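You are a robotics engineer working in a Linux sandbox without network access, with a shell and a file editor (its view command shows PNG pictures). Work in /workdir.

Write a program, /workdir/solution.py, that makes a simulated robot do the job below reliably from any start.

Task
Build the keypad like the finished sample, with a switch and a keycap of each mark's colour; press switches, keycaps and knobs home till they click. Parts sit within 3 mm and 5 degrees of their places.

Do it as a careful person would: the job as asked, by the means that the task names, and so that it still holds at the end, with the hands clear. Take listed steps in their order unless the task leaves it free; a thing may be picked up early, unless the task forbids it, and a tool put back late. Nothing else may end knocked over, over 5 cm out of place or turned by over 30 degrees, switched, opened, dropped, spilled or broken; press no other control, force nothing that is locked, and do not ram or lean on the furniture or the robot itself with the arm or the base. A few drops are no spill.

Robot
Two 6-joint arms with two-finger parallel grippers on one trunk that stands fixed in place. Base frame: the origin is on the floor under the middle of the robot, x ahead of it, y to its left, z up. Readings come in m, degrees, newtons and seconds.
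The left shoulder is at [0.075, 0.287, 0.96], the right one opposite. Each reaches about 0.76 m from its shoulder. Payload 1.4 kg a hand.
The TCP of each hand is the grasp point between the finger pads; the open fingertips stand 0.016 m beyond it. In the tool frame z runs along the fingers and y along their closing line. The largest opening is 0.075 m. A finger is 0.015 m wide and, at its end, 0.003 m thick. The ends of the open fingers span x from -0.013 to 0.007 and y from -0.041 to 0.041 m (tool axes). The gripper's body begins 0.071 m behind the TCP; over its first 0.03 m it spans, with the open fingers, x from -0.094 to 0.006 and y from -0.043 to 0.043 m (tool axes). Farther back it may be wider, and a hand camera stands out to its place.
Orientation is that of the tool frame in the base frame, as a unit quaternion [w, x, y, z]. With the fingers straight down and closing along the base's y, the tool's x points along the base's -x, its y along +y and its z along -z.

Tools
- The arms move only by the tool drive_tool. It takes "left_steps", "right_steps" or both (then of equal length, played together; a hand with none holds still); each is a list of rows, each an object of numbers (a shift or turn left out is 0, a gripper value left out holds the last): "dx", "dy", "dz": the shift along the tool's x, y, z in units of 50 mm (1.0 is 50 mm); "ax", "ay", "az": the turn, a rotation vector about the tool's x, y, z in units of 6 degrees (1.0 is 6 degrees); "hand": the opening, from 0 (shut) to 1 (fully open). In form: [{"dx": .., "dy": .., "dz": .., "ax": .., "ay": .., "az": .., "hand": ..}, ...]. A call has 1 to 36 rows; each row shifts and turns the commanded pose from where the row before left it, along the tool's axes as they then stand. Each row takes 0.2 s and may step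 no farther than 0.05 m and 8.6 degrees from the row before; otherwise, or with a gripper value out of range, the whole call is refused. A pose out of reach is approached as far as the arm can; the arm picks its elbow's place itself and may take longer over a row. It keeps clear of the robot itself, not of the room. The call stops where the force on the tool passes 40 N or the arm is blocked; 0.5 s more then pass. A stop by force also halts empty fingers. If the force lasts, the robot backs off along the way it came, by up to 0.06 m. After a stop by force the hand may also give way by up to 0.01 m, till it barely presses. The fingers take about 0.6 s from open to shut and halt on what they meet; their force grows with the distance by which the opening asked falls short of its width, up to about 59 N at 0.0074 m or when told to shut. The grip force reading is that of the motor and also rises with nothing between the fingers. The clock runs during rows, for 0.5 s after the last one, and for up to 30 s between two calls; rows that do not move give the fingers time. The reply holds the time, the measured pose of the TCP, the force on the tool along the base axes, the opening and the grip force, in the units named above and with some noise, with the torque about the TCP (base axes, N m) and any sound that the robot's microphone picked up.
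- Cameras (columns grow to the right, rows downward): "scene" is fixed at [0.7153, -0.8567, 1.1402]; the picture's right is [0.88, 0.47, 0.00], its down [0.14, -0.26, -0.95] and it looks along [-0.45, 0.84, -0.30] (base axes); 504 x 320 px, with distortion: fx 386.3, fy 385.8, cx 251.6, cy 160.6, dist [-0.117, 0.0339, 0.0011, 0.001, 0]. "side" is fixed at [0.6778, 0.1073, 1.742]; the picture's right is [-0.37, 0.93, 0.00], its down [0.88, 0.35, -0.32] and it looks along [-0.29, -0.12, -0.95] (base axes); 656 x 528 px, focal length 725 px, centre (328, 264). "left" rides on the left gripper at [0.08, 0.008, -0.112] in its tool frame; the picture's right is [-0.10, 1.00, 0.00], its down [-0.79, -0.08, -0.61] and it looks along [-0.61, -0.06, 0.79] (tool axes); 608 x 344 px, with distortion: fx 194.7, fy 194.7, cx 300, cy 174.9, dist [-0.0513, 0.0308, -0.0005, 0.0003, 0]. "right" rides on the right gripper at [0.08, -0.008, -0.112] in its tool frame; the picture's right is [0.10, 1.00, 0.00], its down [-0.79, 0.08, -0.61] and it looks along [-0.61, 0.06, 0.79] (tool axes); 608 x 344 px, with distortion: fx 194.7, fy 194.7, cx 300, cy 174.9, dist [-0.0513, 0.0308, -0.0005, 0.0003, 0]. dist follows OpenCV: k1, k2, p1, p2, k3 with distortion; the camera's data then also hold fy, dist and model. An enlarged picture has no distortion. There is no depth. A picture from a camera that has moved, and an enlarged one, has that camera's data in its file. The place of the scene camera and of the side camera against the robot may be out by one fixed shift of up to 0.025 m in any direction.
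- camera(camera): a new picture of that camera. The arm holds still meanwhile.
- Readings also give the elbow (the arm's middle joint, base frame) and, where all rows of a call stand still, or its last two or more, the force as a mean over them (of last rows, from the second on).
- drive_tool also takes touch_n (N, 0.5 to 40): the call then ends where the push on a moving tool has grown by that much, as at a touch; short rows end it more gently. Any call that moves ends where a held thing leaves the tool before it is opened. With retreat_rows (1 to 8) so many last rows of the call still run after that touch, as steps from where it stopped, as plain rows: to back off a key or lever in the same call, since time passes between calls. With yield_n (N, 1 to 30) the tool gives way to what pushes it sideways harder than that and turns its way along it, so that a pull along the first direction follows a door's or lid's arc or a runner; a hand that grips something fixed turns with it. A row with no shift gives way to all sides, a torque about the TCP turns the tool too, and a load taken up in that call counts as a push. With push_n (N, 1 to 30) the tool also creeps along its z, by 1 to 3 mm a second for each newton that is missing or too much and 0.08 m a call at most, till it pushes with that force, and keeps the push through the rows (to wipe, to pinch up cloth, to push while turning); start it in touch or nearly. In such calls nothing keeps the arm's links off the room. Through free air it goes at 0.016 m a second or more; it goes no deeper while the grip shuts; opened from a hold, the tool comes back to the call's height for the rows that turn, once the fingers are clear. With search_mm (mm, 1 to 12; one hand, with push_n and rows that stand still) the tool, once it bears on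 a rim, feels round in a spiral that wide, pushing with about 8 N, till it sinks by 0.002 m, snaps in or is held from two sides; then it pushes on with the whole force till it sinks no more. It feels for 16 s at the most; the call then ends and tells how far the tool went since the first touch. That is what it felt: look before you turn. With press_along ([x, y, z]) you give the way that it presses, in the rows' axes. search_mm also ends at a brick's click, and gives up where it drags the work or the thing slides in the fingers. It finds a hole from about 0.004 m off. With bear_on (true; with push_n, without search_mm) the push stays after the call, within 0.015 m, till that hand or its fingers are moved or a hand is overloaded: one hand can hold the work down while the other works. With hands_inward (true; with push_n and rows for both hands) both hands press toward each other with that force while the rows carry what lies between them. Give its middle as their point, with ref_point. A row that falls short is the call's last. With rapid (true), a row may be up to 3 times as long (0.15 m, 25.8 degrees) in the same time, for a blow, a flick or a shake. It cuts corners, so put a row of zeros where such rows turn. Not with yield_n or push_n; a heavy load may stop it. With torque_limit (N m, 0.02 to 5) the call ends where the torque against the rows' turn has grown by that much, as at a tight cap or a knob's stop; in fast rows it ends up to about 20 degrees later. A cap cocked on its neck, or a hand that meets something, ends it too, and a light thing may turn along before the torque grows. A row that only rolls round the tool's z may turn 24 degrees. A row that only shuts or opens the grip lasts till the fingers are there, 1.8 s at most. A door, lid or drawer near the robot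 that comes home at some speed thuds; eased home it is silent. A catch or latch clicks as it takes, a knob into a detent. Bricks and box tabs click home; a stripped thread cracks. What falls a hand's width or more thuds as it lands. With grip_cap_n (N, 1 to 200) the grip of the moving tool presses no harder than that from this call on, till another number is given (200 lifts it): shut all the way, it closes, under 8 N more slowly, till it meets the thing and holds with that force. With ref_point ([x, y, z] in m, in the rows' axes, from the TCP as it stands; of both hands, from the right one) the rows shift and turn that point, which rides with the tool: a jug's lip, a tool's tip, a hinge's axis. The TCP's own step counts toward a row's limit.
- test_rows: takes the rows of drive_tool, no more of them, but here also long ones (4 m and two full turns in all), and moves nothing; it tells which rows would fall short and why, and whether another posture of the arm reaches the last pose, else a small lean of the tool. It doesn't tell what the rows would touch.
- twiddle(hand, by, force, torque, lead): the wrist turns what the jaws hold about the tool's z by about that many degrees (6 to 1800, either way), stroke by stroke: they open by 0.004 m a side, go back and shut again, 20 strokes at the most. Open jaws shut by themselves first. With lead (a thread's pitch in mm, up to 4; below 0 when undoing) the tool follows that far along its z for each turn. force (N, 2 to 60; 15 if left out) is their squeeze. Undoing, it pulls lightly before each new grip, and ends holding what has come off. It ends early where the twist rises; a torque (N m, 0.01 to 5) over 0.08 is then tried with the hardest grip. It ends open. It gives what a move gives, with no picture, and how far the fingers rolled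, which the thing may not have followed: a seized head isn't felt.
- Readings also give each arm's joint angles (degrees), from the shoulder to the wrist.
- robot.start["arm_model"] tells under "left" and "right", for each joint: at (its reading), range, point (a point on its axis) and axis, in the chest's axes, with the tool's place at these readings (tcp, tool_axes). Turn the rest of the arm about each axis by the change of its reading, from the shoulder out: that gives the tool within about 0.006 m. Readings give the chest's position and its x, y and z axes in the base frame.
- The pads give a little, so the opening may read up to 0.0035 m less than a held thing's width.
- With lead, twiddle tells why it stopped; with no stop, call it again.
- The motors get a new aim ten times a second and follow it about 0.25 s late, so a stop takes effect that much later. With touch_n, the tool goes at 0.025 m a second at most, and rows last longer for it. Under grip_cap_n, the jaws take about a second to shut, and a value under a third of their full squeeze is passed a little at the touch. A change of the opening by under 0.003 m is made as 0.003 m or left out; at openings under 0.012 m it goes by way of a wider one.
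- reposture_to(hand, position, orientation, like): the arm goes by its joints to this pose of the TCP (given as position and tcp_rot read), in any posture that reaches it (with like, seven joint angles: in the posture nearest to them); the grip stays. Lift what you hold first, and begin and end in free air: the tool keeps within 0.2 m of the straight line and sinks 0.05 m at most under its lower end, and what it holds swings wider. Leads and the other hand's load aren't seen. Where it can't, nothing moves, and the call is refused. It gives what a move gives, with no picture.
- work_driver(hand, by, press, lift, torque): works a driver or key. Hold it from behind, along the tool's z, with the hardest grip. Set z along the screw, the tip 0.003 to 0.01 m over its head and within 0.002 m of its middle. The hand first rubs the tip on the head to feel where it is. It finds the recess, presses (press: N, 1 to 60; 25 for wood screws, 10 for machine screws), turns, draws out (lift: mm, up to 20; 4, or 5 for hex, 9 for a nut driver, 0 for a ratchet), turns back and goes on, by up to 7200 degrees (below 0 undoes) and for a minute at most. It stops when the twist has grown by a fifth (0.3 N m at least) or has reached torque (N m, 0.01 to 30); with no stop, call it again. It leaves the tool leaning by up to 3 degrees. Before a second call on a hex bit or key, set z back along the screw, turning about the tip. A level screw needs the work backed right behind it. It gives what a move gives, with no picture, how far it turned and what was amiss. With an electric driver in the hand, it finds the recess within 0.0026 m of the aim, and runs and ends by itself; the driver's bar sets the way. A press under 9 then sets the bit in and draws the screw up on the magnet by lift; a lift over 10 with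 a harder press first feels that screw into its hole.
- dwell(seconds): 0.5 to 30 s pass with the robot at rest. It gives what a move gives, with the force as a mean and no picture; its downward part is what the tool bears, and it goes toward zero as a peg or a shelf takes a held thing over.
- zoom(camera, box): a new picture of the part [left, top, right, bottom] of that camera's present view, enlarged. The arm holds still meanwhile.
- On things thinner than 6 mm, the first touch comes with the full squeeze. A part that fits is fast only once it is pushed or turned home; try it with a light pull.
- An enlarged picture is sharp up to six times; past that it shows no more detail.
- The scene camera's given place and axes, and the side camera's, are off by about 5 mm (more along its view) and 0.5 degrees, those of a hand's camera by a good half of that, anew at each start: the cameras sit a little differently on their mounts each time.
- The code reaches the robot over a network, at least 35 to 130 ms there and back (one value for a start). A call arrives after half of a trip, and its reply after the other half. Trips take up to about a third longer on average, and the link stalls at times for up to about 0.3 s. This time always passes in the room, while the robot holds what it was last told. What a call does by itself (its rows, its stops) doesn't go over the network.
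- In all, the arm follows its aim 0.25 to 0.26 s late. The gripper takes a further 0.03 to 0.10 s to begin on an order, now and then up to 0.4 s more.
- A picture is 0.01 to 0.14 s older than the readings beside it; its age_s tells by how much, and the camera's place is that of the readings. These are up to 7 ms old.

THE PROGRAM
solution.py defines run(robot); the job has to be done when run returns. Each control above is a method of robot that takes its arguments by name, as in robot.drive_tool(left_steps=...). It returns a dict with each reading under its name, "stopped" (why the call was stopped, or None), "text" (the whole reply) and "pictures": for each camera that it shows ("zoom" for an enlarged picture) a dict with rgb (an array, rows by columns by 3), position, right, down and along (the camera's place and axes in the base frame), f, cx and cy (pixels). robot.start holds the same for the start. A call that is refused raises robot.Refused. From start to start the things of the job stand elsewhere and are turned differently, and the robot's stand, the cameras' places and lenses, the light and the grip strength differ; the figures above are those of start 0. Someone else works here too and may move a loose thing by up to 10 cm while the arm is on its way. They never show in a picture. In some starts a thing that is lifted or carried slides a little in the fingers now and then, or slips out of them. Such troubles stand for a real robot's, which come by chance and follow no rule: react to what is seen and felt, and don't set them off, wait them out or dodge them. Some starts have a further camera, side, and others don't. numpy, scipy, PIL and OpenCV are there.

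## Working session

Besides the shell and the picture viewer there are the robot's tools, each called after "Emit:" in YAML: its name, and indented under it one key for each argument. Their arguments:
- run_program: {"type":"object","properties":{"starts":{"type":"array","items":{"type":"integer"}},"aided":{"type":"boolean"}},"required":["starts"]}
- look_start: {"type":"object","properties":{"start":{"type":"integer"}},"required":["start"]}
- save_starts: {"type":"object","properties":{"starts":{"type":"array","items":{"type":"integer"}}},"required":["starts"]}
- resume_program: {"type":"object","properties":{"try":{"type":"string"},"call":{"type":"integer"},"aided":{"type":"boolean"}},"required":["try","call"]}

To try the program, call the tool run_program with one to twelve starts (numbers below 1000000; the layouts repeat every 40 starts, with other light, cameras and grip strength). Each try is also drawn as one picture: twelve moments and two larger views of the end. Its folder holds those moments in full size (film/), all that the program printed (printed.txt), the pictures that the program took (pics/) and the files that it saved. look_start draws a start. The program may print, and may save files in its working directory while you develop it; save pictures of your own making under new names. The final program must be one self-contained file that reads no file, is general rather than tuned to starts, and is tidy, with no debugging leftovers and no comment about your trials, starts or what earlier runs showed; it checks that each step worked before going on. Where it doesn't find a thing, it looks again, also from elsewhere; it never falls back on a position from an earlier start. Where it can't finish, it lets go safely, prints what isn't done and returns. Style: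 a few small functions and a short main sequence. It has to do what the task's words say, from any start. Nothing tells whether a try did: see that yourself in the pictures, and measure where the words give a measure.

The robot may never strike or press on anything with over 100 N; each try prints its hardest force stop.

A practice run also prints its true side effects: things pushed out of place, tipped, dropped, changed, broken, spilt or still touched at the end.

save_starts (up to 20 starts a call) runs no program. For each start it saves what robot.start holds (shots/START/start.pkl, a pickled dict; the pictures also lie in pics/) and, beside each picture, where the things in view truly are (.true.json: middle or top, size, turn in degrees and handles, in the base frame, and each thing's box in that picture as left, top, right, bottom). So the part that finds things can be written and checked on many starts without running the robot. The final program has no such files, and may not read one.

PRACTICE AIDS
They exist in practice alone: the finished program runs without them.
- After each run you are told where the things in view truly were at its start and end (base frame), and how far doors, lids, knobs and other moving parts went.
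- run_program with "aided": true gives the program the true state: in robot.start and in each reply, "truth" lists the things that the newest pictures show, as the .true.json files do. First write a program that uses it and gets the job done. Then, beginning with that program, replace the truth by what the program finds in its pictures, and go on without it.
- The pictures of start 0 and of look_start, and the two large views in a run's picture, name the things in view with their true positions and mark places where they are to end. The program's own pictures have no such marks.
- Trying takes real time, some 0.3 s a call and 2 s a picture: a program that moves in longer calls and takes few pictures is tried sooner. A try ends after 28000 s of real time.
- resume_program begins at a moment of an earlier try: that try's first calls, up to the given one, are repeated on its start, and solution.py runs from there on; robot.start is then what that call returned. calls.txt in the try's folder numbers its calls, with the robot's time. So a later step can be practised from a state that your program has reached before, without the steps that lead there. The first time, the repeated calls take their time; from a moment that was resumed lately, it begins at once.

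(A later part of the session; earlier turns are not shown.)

Emit:
run_program:
  starts: [13029,13030,13031,13032,13033,13034,13037,13038]

```text
start 13029: the program ran to its end; ended at 1217 s after 645 calls; force stops 0; side effects: none; picture: runs/064_start13029/film.png
truly, at the start (base frame, m): keypad case middle [0.499, 0.076, 0.768], turned -92.0 degrees; keypad bezel middle [0.405, 0.07, 0.754], turned -90.0 degrees; green key switch middle [0.576, 0.139, 0.758], turned 126.0 degrees; green keycap middle [0.571, 0.073, 0.755], turned 145.0 degrees; red key switch middle [0.373, 0.315, 0.758], turned 32.0 degrees; red keycap middle [0.401, -0.125, 0.755], turned -115.0 degrees; blue key switch middle [0.417, 0.457, 0.758], turned 13.0 degrees; blue keycap middle [0.431, -0.069, 0.755], turned 41.0 degrees; yellow key switch middle [0.514, -0.08, 0.758], turned 172.0 degrees; yellow keycap middle [0.368, 0.237, 0.755], turned -163.0 degrees; purple key switch middle [0.349, 0.116, 0.758], turned 166.0 degrees; purple keycap middle [0.586, -0.064, 0.755], turned -80.0 degrees; orange key switch middle [0.42, 0.353, 0.758], turned 61.0 degrees; orange keycap middle [0.444, 0.137, 0.755], turned 68.0 degrees; brass knob middle [0.474, -0.081, 0.758], turned 142.0 degrees; brass knob middle [0.396, -0.19, 0.758], turned 172.0 degrees
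truly, at the end (base frame, m): keypad case middle [0.5, 0.074, 0.768], turned -91.0 degrees; keypad bezel middle [0.5, 0.074, 0.77], turned 89.0 degrees; green key switch middle [0.501, 0.122, 0.769], turned 89.0 degrees; green keycap middle [0.501, 0.122, 0.777], turned 89.0 degrees; red key switch middle [0.501, 0.103, 0.769], turned -1.0 degrees; red keycap middle [0.501, 0.103, 0.777], turned 179.0 degrees; blue key switch middle [0.5, 0.084, 0.769], turned -92.0 degrees; blue keycap middle [0.5, 0.084, 0.777], turned -1.0 degrees; yellow key switch middle [0.5, 0.065, 0.769], turned -1.0 degrees; yellow keycap middle [0.5, 0.065, 0.777], turned 179.0 degrees; purple key switch middle [0.499, 0.046, 0.769], turned 89.0 degrees; purple keycap middle [0.499, 0.046, 0.777], turned 179.0 degrees; orange key switch middle [0.499, 0.027, 0.769], turned -1.0 degrees; orange keycap middle [0.499, 0.027, 0.777], turned -2.0 degrees; brass knob middle [0.502, 0.15, 0.782], turned 48.0 degrees; brass knob middle [0.498, -0.002, 0.782], turned -159.0 degrees
white bezel: it slipped out of the fingers
white bezel: it slipped out of the fingers

start 13030: the program ran to its end; ended at 1174 s after 633 calls; force stops 0; side effects: none; picture: runs/064_start13030/film.png
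truly, at the start (base frame, m): keypad case middle [0.371, 0.091, 0.768], turned -90.0 degrees; keypad bezel middle [0.304, 0.111, 0.754], turned -92.0 degrees; green key switch middle [0.313, 0.36, 0.758], turned -35.0 degrees; green keycap middle [0.273, -0.123, 0.755], turned 92.0 degrees; red key switch middle [0.305, 0.319, 0.758], turned 83.0 degrees; red keycap middle [0.326, -0.168, 0.755], turned 77.0 degrees; blue key switch middle [0.271, -0.022, 0.758], turned -16.0 degrees; blue keycap middle [0.341, 0.293, 0.755], turned -27.0 degrees; yellow key switch middle [0.426, -0.019, 0.758], turned 81.0 degrees; yellow keycap middle [0.467, 0.097, 0.755], turned -12.0 degrees; purple key switch middle [0.437, 0.141, 0.758], turned -169.0 degrees; purple keycap middle [0.488, -0.146, 0.755], turned -143.0 degrees; orange key switch middle [0.432, 0.184, 0.758], turned 172.0 degrees; orange keycap middle [0.234, 0.033, 0.755], turned 121.0 degrees; brass knob middle [0.45, 0.047, 0.758], turned -6.0 degrees; brass knob middle [0.24, 0.134, 0.758], turned -163.0 degrees
truly, at the end (base frame, m): keypad case middle [0.371, 0.091, 0.768], turned -90.0 degrees; keypad bezel middle [0.371, 0.091, 0.77], turned -90.0 degrees; green key switch middle [0.371, 0.139, 0.769], turned -90.0 degrees; green keycap middle [0.371, 0.139, 0.777], turned 0.0 degrees; red key switch middle [0.371, 0.12, 0.769], turned -1.0 degrees; red keycap middle [0.371, 0.12, 0.777], turned 0.0 degrees; blue key switch middle [0.371, 0.101, 0.769], turned -90.0 degrees; blue keycap middle [0.371, 0.101, 0.777], turned -90.0 degrees; yellow key switch middle [0.371, 0.082, 0.769], turned 89.0 degrees; yellow keycap middle [0.371, 0.082, 0.777], turned 0.0 degrees; purple key switch middle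 [0.37, 0.062, 0.769], turned 180.0 degrees; purple keycap middle [0.37, 0.062, 0.777], turned -90.0 degrees; orange key switch middle [0.37, 0.043, 0.769], turned 89.0 degrees; orange keycap middle [0.37, 0.043, 0.777], turned 180.0 degrees; brass knob middle [0.37, 0.015, 0.782], turned -156.0 degrees; brass knob middle [0.371, 0.167, 0.782], turned 107.0 degrees
brass knob: the case is not where it was seen
brass knob: it does not go in
brass knob: the case is not where it was seen

start 13031: the program ran to its end; ended at 1200 s after 653 calls; force stops 0; side effects: none; picture: runs/064_start13031/film.png
truly, at the start (base frame, m): keypad case middle [0.616, -0.015, 0.768], turned -77.0 degrees; keypad bezel middle [0.455, -0.03, 0.754], turned -90.0 degrees; green key switch middle [0.386, 0.085, 0.758], turned -104.0 degrees; green keycap middle [0.653, -0.193, 0.755], turned 92.0 degrees; red key switch middle [0.38, -0.042, 0.758], turned -91.0 degrees; red keycap middle [0.525, -0.13, 0.755], turned -12.0 degrees; blue key switch middle [0.493, 0.287, 0.758], turned -62.0 degrees; blue keycap middle [0.462, -0.168, 0.755], turned -16.0 degrees; yellow key switch middle [0.489, 0.151, 0.758], turned 82.0 degrees; yellow keycap middle [0.519, -0.184, 0.755], turned -13.0 degrees; purple key switch middle [0.483, 0.201, 0.758], turned -15.0 degrees; purple keycap middle [0.537, -0.024, 0.755], turned 176.0 degrees; orange key switch middle [0.544, 0.034, 0.758], turned -74.0 degrees; orange keycap middle [0.564, -0.316, 0.755], turned 74.0 degrees; brass knob middle [0.615, -0.142, 0.758], turned -47.0 degrees; brass knob middle [0.452, -0.241, 0.758], turned 41.0 degrees
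truly, at the end (base frame, m): keypad case middle [0.481, -0.262, 0.768], turned -168.0 degrees; keypad bezel middle [0.481, -0.262, 0.77], turned -169.0 degrees; green key switch middle [0.527, -0.253, 0.769], turned 101.0 degrees; green keycap middle [0.527, -0.253, 0.777], turned -78.0 degrees; red key switch middle [0.509, -0.256, 0.769], turned -78.0 degrees; red keycap middle [0.509, -0.256, 0.777], turned 11.0 degrees; blue key switch middle [0.49, -0.26, 0.769], turned -169.0 degrees; blue keycap middle [0.49, -0.26, 0.777], turned 11.0 degrees; yellow key switch middle [0.471, -0.264, 0.769], turned 11.0 degrees; yellow keycap middle [0.471, -0.264, 0.777], turned -79.0 degrees; purple key switch middle [0.453, -0.268, 0.769], turned -169.0 degrees; purple keycap middle [0.453, -0.268, 0.777], turned -169.0 degrees; orange key switch middle [0.434, -0.272, 0.769], turned -79.0 degrees; orange keycap middle [0.434, -0.272, 0.777], turned -169.0 degrees; brass knob middle [0.406, -0.277, 0.782], turned -170.0 degrees; brass knob middle [0.555, -0.247, 0.782], turned 51.0 degrees

start 13032: the program ran to its end; ended at 883 s after 490 calls; force stops 0; side effects: none; picture: runs/064_start13032/film.png
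truly, at the start (base frame, m): keypad case middle [0.42, 0.02, 0.768], turned -90.0 degrees; keypad bezel middle [0.289, 0.004, 0.754], turned -91.0 degrees; green key switch middle [0.25, 0.147, 0.758], turned 83.0 degrees; green keycap middle [0.496, 0.038, 0.755], turned -129.0 degrees; red key switch middle [0.312, 0.26, 0.758], turned 102.0 degrees; red keycap middle [0.477, -0.163, 0.755], turned -171.0 degrees; blue key switch middle [0.331, 0.152, 0.758], turned 121.0 degrees; blue keycap middle [0.356, 0.043, 0.755], turned 60.0 degrees; yellow key switch middle [0.29, 0.159, 0.758], turned 19.0 degrees; yellow keycap middle [0.364, -0.123, 0.755], turned -44.0 degrees; purple key switch middle [0.254, 0.204, 0.758], turned -31.0 degrees; purple keycap middle [0.441, -0.2, 0.755], turned -177.0 degrees; orange key switch middle [0.351, -0.011, 0.758], turned -112.0 degrees; orange keycap middle [0.282, -0.237, 0.755], turned 127.0 degrees; brass knob middle [0.364, 0.101, 0.758], turned 18.0 degrees; brass knob middle [0.264, -0.189, 0.758], turned -70.0 degrees
truly, at the end (base frame, m): keypad case middle [0.42, 0.02, 0.768], turned -90.0 degrees; keypad bezel middle [0.42, 0.02, 0.77], turned -90.0 degrees; green key switch middle [0.42, 0.068, 0.769], turned 1.0 degrees; green keycap middle [0.42, 0.068, 0.777], turned -90.0 degrees; red key switch middle [0.42, 0.049, 0.769], turned 90.0 degrees; red keycap middle [0.42, 0.049, 0.777], turned 180.0 degrees; blue key switch middle [0.42, 0.029, 0.769], turned 0.0 degrees; blue keycap middle [0.42, 0.029, 0.777], turned 0.0 degrees; yellow key switch middle [0.42, 0.01, 0.769], turned 0.0 degrees; yellow keycap middle [0.42, 0.01, 0.777], turned 90.0 degrees; purple key switch middle [0.42, -0.009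, 0.769], turned -180.0 degrees; purple keycap middle [0.42, -0.009, 0.777], turned 180.0 degrees; orange key switch middle [0.42, -0.028, 0.768], turned 0.0 degrees; orange keycap middle [0.42, -0.028, 0.777], turned 90.0 degrees; brass knob middle [0.42, 0.096, 0.782], turned -74.0 degrees; brass knob middle [0.42, -0.056, 0.782], turned -128.0 degrees

start 13033: the program ran to its end; ended at 1379 s after 706 calls; force stops 0; side effects: none; picture: runs/064_start13033/film.png
truly, at the start (base frame, m): keypad case middle [0.542, 0.035, 0.768], turned -85.0 degrees; keypad bezel middle [0.455, 0.07, 0.754], turned -90.0 degrees; green key switch middle [0.567, 0.158, 0.758], turned -62.0 degrees; green keycap middle [0.382, 0.107, 0.755], turned -8.0 degrees; red key switch middle [0.485, 0.413, 0.758], turned 160.0 degrees; red keycap middle [0.649, -0.126, 0.755], turned -93.0 degrees; blue key switch middle [0.423, 0.258, 0.758], turned 123.0 degrees; blue keycap middle [0.618, -0.031, 0.755], turned -121.0 degrees; yellow key switch middle [0.489, 0.219, 0.758], turned -142.0 degrees; yellow keycap middle [0.456, -0.054, 0.755], turned 40.0 degrees; purple key switch middle [0.495, 0.366, 0.758], turned -151.0 degrees; purple keycap middle [0.635, 0.073, 0.755], turned 81.0 degrees; orange key switch middle [0.628, 0.131, 0.758], turned 98.0 degrees; orange keycap middle [0.404, -0.203, 0.755], turned -133.0 degrees; brass knob middle [0.406, 0.007, 0.758], turned -108.0 degrees; brass knob middle [0.461, -0.114, 0.758], turned -170.0 degrees
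truly, at the end (base frame, m): keypad case middle [0.407, 0.286, 0.768], turned -86.0 degrees; keypad bezel middle [0.407, 0.286, 0.77], turned -86.0 degrees; green key switch middle [0.404, 0.334, 0.769], turned 3.0 degrees; green keycap middle [0.404, 0.334, 0.777], turned -86.0 degrees; red key switch middle [0.406, 0.315, 0.768], turned 94.0 degrees; red keycap middle [0.406, 0.315, 0.777], turned -176.0 degrees; blue key switch middle [0.407, 0.295, 0.769], turned -87.0 degrees; blue keycap middle [0.407, 0.295, 0.777], turned -176.0 degrees; yellow key switch middle [0.408, 0.276, 0.769], turned 94.0 degrees; yellow keycap middle [0.408, 0.276, 0.777], turned 4.0 degrees; purple key switch middle [0.409, 0.257, 0.769], turned -176.0 degrees; purple keycap middle [0.409, 0.257, 0.777], turned 4.0 degrees; orange key switch middle [0.41, 0.238, 0.769], turned -87.0 degrees; orange keycap middle [0.41, 0.238, 0.777], turned 94.0 degrees; brass knob middle [0.402, 0.362, 0.782], turned -93.0 degrees; brass knob middle [0.412, 0.21, 0.782], turned 132.0 degrees
blue switch: it is not where it was seen
blue keycap: it is not where it was seen
blue keycap: it is not where it was seen
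blue keycap: it is not where it was seen

start 13034: the program ran to its end; ended at 949 s after 514 calls; force stops 0; side effects: none; picture: runs/064_start13034/film.png
truly, at the start (base frame, m): keypad case middle [0.486, 0.072, 0.768], turned -89.0 degrees; keypad bezel middle [0.371, 0.101, 0.754], turned -101.0 degrees; green key switch middle [0.289, 0.139, 0.758], turned 2.0 degrees; green keycap middle [0.537, -0.049, 0.755], turned -101.0 degrees; red key switch middle [0.302, 0.28, 0.758], turned 164.0 degrees; red keycap middle [0.304, 0.087, 0.755], turned -69.0 degrees; blue key switch middle [0.383, -0.041, 0.758], turned -105.0 degrees; blue keycap middle [0.426, -0.027, 0.755], turned 49.0 degrees; yellow key switch middle [0.33, 0.398, 0.758], turned 124.0 degrees; yellow keycap middle [0.345, -0.078, 0.755], turned 13.0 degrees; purple key switch middle [0.374, 0.251, 0.758], turned -37.0 degrees; purple keycap middle [0.414, 0.031, 0.755], turned -50.0 degrees; orange key switch middle [0.378, 0.314, 0.758], turned -132.0 degrees; orange keycap middle [0.286, -0.048, 0.755], turned -69.0 degrees; brass knob middle [0.412, -0.082, 0.758], turned 27.0 degrees; brass knob middle [0.468, -0.116, 0.758], turned -70.0 degrees
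truly, at the end (base frame, m): keypad case middle [0.486, 0.071, 0.768], turned -89.0 degrees; keypad bezel middle [0.486, 0.071, 0.77], turned -89.0 degrees; green key switch middle [0.485, 0.119, 0.769], turned -90.0 degrees; green keycap middle [0.485, 0.119, 0.777], turned -179.0 degrees; red key switch middle [0.486, 0.1, 0.769], turned 91.0 degrees; red keycap middle [0.486, 0.1, 0.777], turned -88.0 degrees; blue key switch middle [0.486, 0.081, 0.769], turned -179.0 degrees; blue keycap middle [0.486, 0.081, 0.777], turned 1.0 degrees; yellow key switch middle [0.486, 0.062, 0.769], turned 91.0 degrees; yellow keycap middle [0.486, 0.062, 0.777], turned 2.0 degrees; purple key switch middle [0.487, 0.043, 0.769], turned -88.0 degrees; purple keycap middle [0.487, 0.043, 0.777], turned -89.0 degrees; orange key switch middle [0.487, 0.024, 0.769], turned -179.0 degrees; orange keycap middle [0.487, 0.024, 0.777], turned -89.0 degrees; brass knob middle [0.485, 0.147, 0.782], turned -16.0 degrees; brass knob middle [0.488, -0.005, 0.782], turned -42.0 degrees

start 13037: the program ran to its end; ended at 1148 s after 636 calls; force stops 0; side effects: none; picture: runs/064_start13037/film.png
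truly, at the start (base frame, m): keypad case middle [0.52, -0.03, 0.768], turned -90.0 degrees; keypad bezel middle [0.405, -0.03, 0.754], turned -90.0 degrees; green key switch middle [0.47, -0.004, 0.758], turned 89.0 degrees; green keycap middle [0.458, 0.054, 0.755], turned 31.0 degrees; red key switch middle [0.418, 0.249, 0.758], turned -165.0 degrees; red keycap middle [0.352, -0.08, 0.755], turned -124.0 degrees; blue key switch middle [0.407, -0.174, 0.758], turned -93.0 degrees; blue keycap middle [0.46, -0.135, 0.755], turned -164.0 degrees; yellow key switch middle [0.572, -0.168, 0.758], turned -16.0 degrees; yellow keycap middle [0.39, 0.11, 0.755], turned 5.0 degrees; purple key switch middle [0.424, 0.186, 0.758], turned 19.0 degrees; purple keycap middle [0.578, -0.045, 0.755], turned -135.0 degrees; orange key switch middle [0.362, 0.151, 0.758], turned -176.0 degrees; orange keycap middle [0.499, -0.237, 0.755], turned -102.0 degrees; brass knob middle [0.51, -0.167, 0.758], turned -153.0 degrees; brass knob middle [0.564, -0.254, 0.758], turned -174.0 degrees
truly, at the end (base frame, m): keypad case middle [0.472, -0.141, 0.768], turned -90.0 degrees; keypad bezel middle [0.472, -0.142, 0.77], turned -90.0 degrees; green key switch middle [0.472, -0.094, 0.769], turned 91.0 degrees; green keycap middle [0.472, -0.094, 0.777], turned 0.0 degrees; red key switch middle [0.472, -0.113, 0.769], turned 180.0 degrees; red keycap middle [0.472, -0.113, 0.777], turned 0.0 degrees; blue key switch middle [0.472, -0.132, 0.769], turned 0.0 degrees; blue keycap middle [0.472, -0.132, 0.777], turned 90.0 degrees; yellow key switch middle [0.472, -0.151, 0.769], turned 90.0 degrees; yellow keycap middle [0.472, -0.151, 0.777], turned 0.0 degrees; purple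 key switch middle [0.472, -0.17, 0.769], turned 0.0 degrees; purple keycap middle [0.472, -0.17, 0.777], turned -90.0 degrees; orange key switch middle [0.472, -0.189, 0.769], turned 0.0 degrees; orange keycap middle [0.472, -0.189, 0.777], turned 0.0 degrees; brass knob middle [0.472, -0.217, 0.782], turned 117.0 degrees; brass knob middle [0.472, -0.065, 0.782], turned 3.0 degrees

start 13038: the program ran to its end; ended at 947 s after 536 calls; force stops 0; side effects: none; picture: runs/064_start13038/film.png
truly, at the start (base frame, m): keypad case middle [0.465, -0.094, 0.768], turned -85.0 degrees; keypad bezel middle [0.331, -0.108, 0.754], turned -101.0 degrees; green key switch middle [0.524, 0.029, 0.758], turned -132.0 degrees; green keycap middle [0.405, -0.002, 0.755], turned -66.0 degrees; red key switch middle [0.402, 0.236, 0.758], turned 19.0 degrees; red keycap middle [0.406, -0.182, 0.755], turned -86.0 degrees; blue key switch middle [0.333, 0.016, 0.758], turned -164.0 degrees; blue keycap middle [0.323, 0.085, 0.755], turned 90.0 degrees; yellow key switch middle [0.355, 0.268, 0.758], turned 69.0 degrees; yellow keycap middle [0.476, -0.216, 0.755], turned 0.0 degrees; purple key switch middle [0.288, 0.101, 0.758], turned -70.0 degrees; purple keycap middle [0.534, -0.074, 0.755], turned -142.0 degrees; orange key switch middle [0.368, 0.083, 0.758], turned 57.0 degrees; orange keycap middle [0.414, -0.275, 0.755], turned 47.0 degrees; brass knob middle [0.525, -0.237, 0.758], turned 178.0 degrees; brass knob middle [0.403, -0.361, 0.758], turned -98.0 degrees
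truly, at the end (base frame, m): keypad case middle [0.465, -0.094, 0.768], turned -85.0 degrees; keypad bezel middle [0.465, -0.094, 0.77], turned -85.0 degrees; green key switch middle [0.461, -0.046, 0.769], turned -85.0 degrees; green keycap middle [0.461, -0.046, 0.777], turned -86.0 degrees; red key switch middle [0.463, -0.065, 0.769], turned 6.0 degrees; red keycap middle [0.463, -0.065, 0.777], turned -86.0 degrees; blue key switch middle [0.464, -0.084, 0.769], turned -85.0 degrees; blue keycap middle [0.464, -0.084, 0.777], turned 95.0 degrees; yellow key switch middle [0.466, -0.103, 0.769], turned 94.0 degrees; yellow keycap middle [0.466, -0.103, 0.777], turned 4.0 degrees; purple key switch middle [0.467, -0.122, 0.769], turned 6.0 degrees; purple keycap middle [0.467, -0.122, 0.777], turned -86.0 degrees; orange key switch middle [0.469, -0.141, 0.769], turned 3.0 degrees; orange keycap middle [0.469, -0.141, 0.777], turned -85.0 degrees; brass knob middle [0.459, -0.018, 0.782], turned 20.0 degrees; brass knob middle [0.471, -0.17, 0.782], turned -105.0 degrees
```

```bash
cd /workdir; cmp solution.py dev/prog_061.py && cmp solution.py runs/064_start13038/solution.py && echo same; grep -n -i -E "open\(|pickle|truth|debug|trial|imwrite|\.save|sleep" solution.py; grep -n "print(" solution.py; echo; grep -l "Not done" runs/06[1-4]_*/printed.txt; echo; grep -H -E "slipped|turned in the fingers|missed its post|tilts" runs/06[1-4]_*/printed.txt | sed 's/runs\///; s/\/printed.txt//'
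```

```text
same
1698:        print(f"{subject}: {setback}")
1770:        print(f"Not done: {colour} {kind.name}")
1772:        print(f"Not done: {clicks_owed(bench)} of the parts did not click home")

runs/062_start13003/printed.txt

061_start13020:orange keycap: it slipped out of the fingers
061_start13036:brass knob: it slipped out of the fingers
062_start13000:brass knob: it slipped out of the fingers
062_start13003:purple keycap: it slipped out of the fingers
063_start13019:brass knob: it has missed its post
063_start13025:brass knob: it has turned in the fingers
063_start13026:white bezel: it slipped out of the fingers
063_start13026:white bezel: it slipped out of the fingers
063_start13027:brass knob: it has turned in the fingers
064_start13029:white bezel: it slipped out of the fingers
064_start13029:white bezel: it slipped out of the fingers
```

View /workdir/runs/064_start13030/film.png

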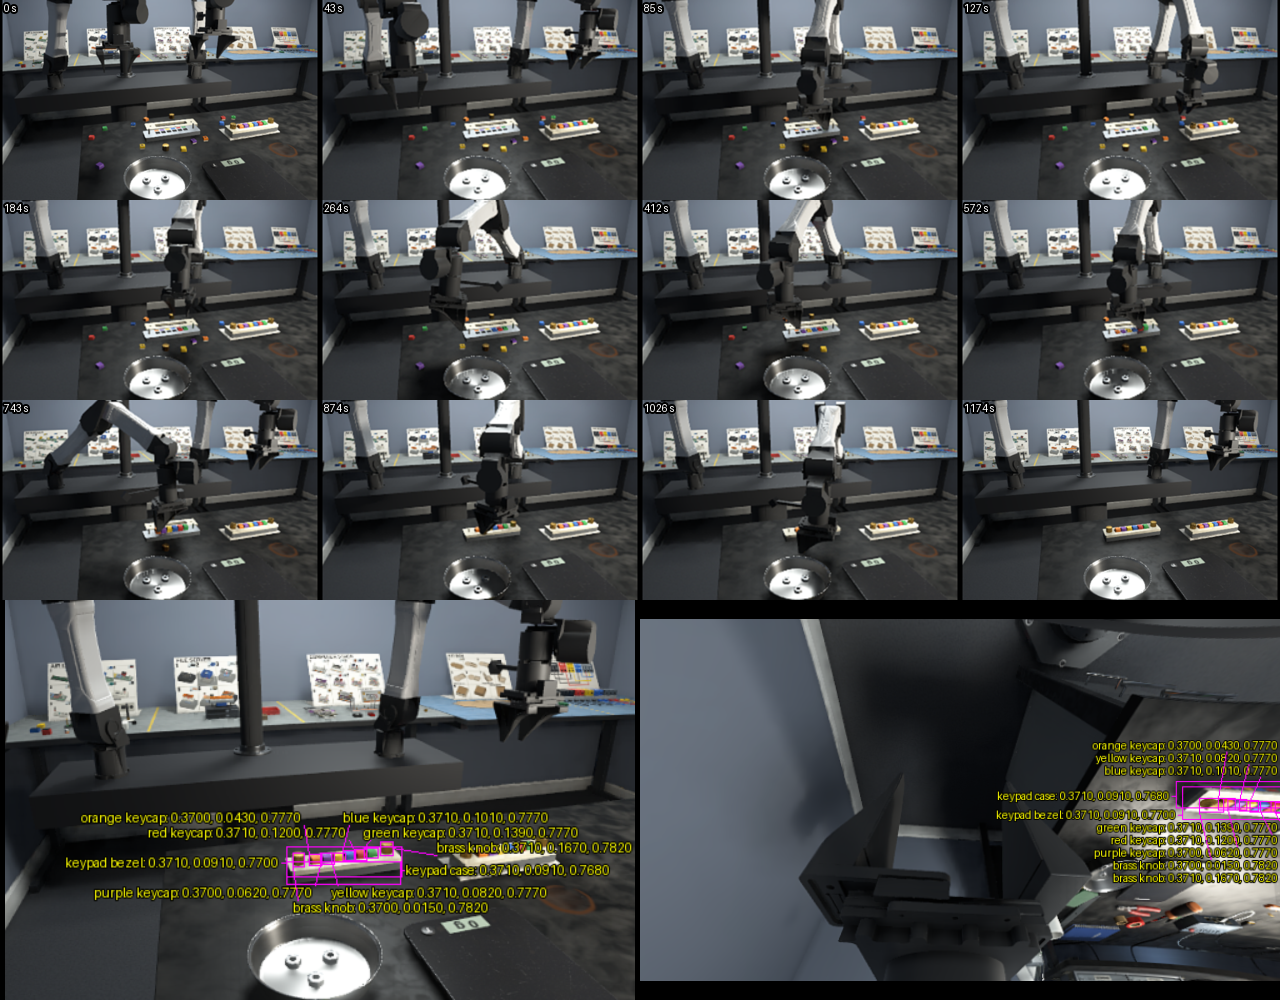

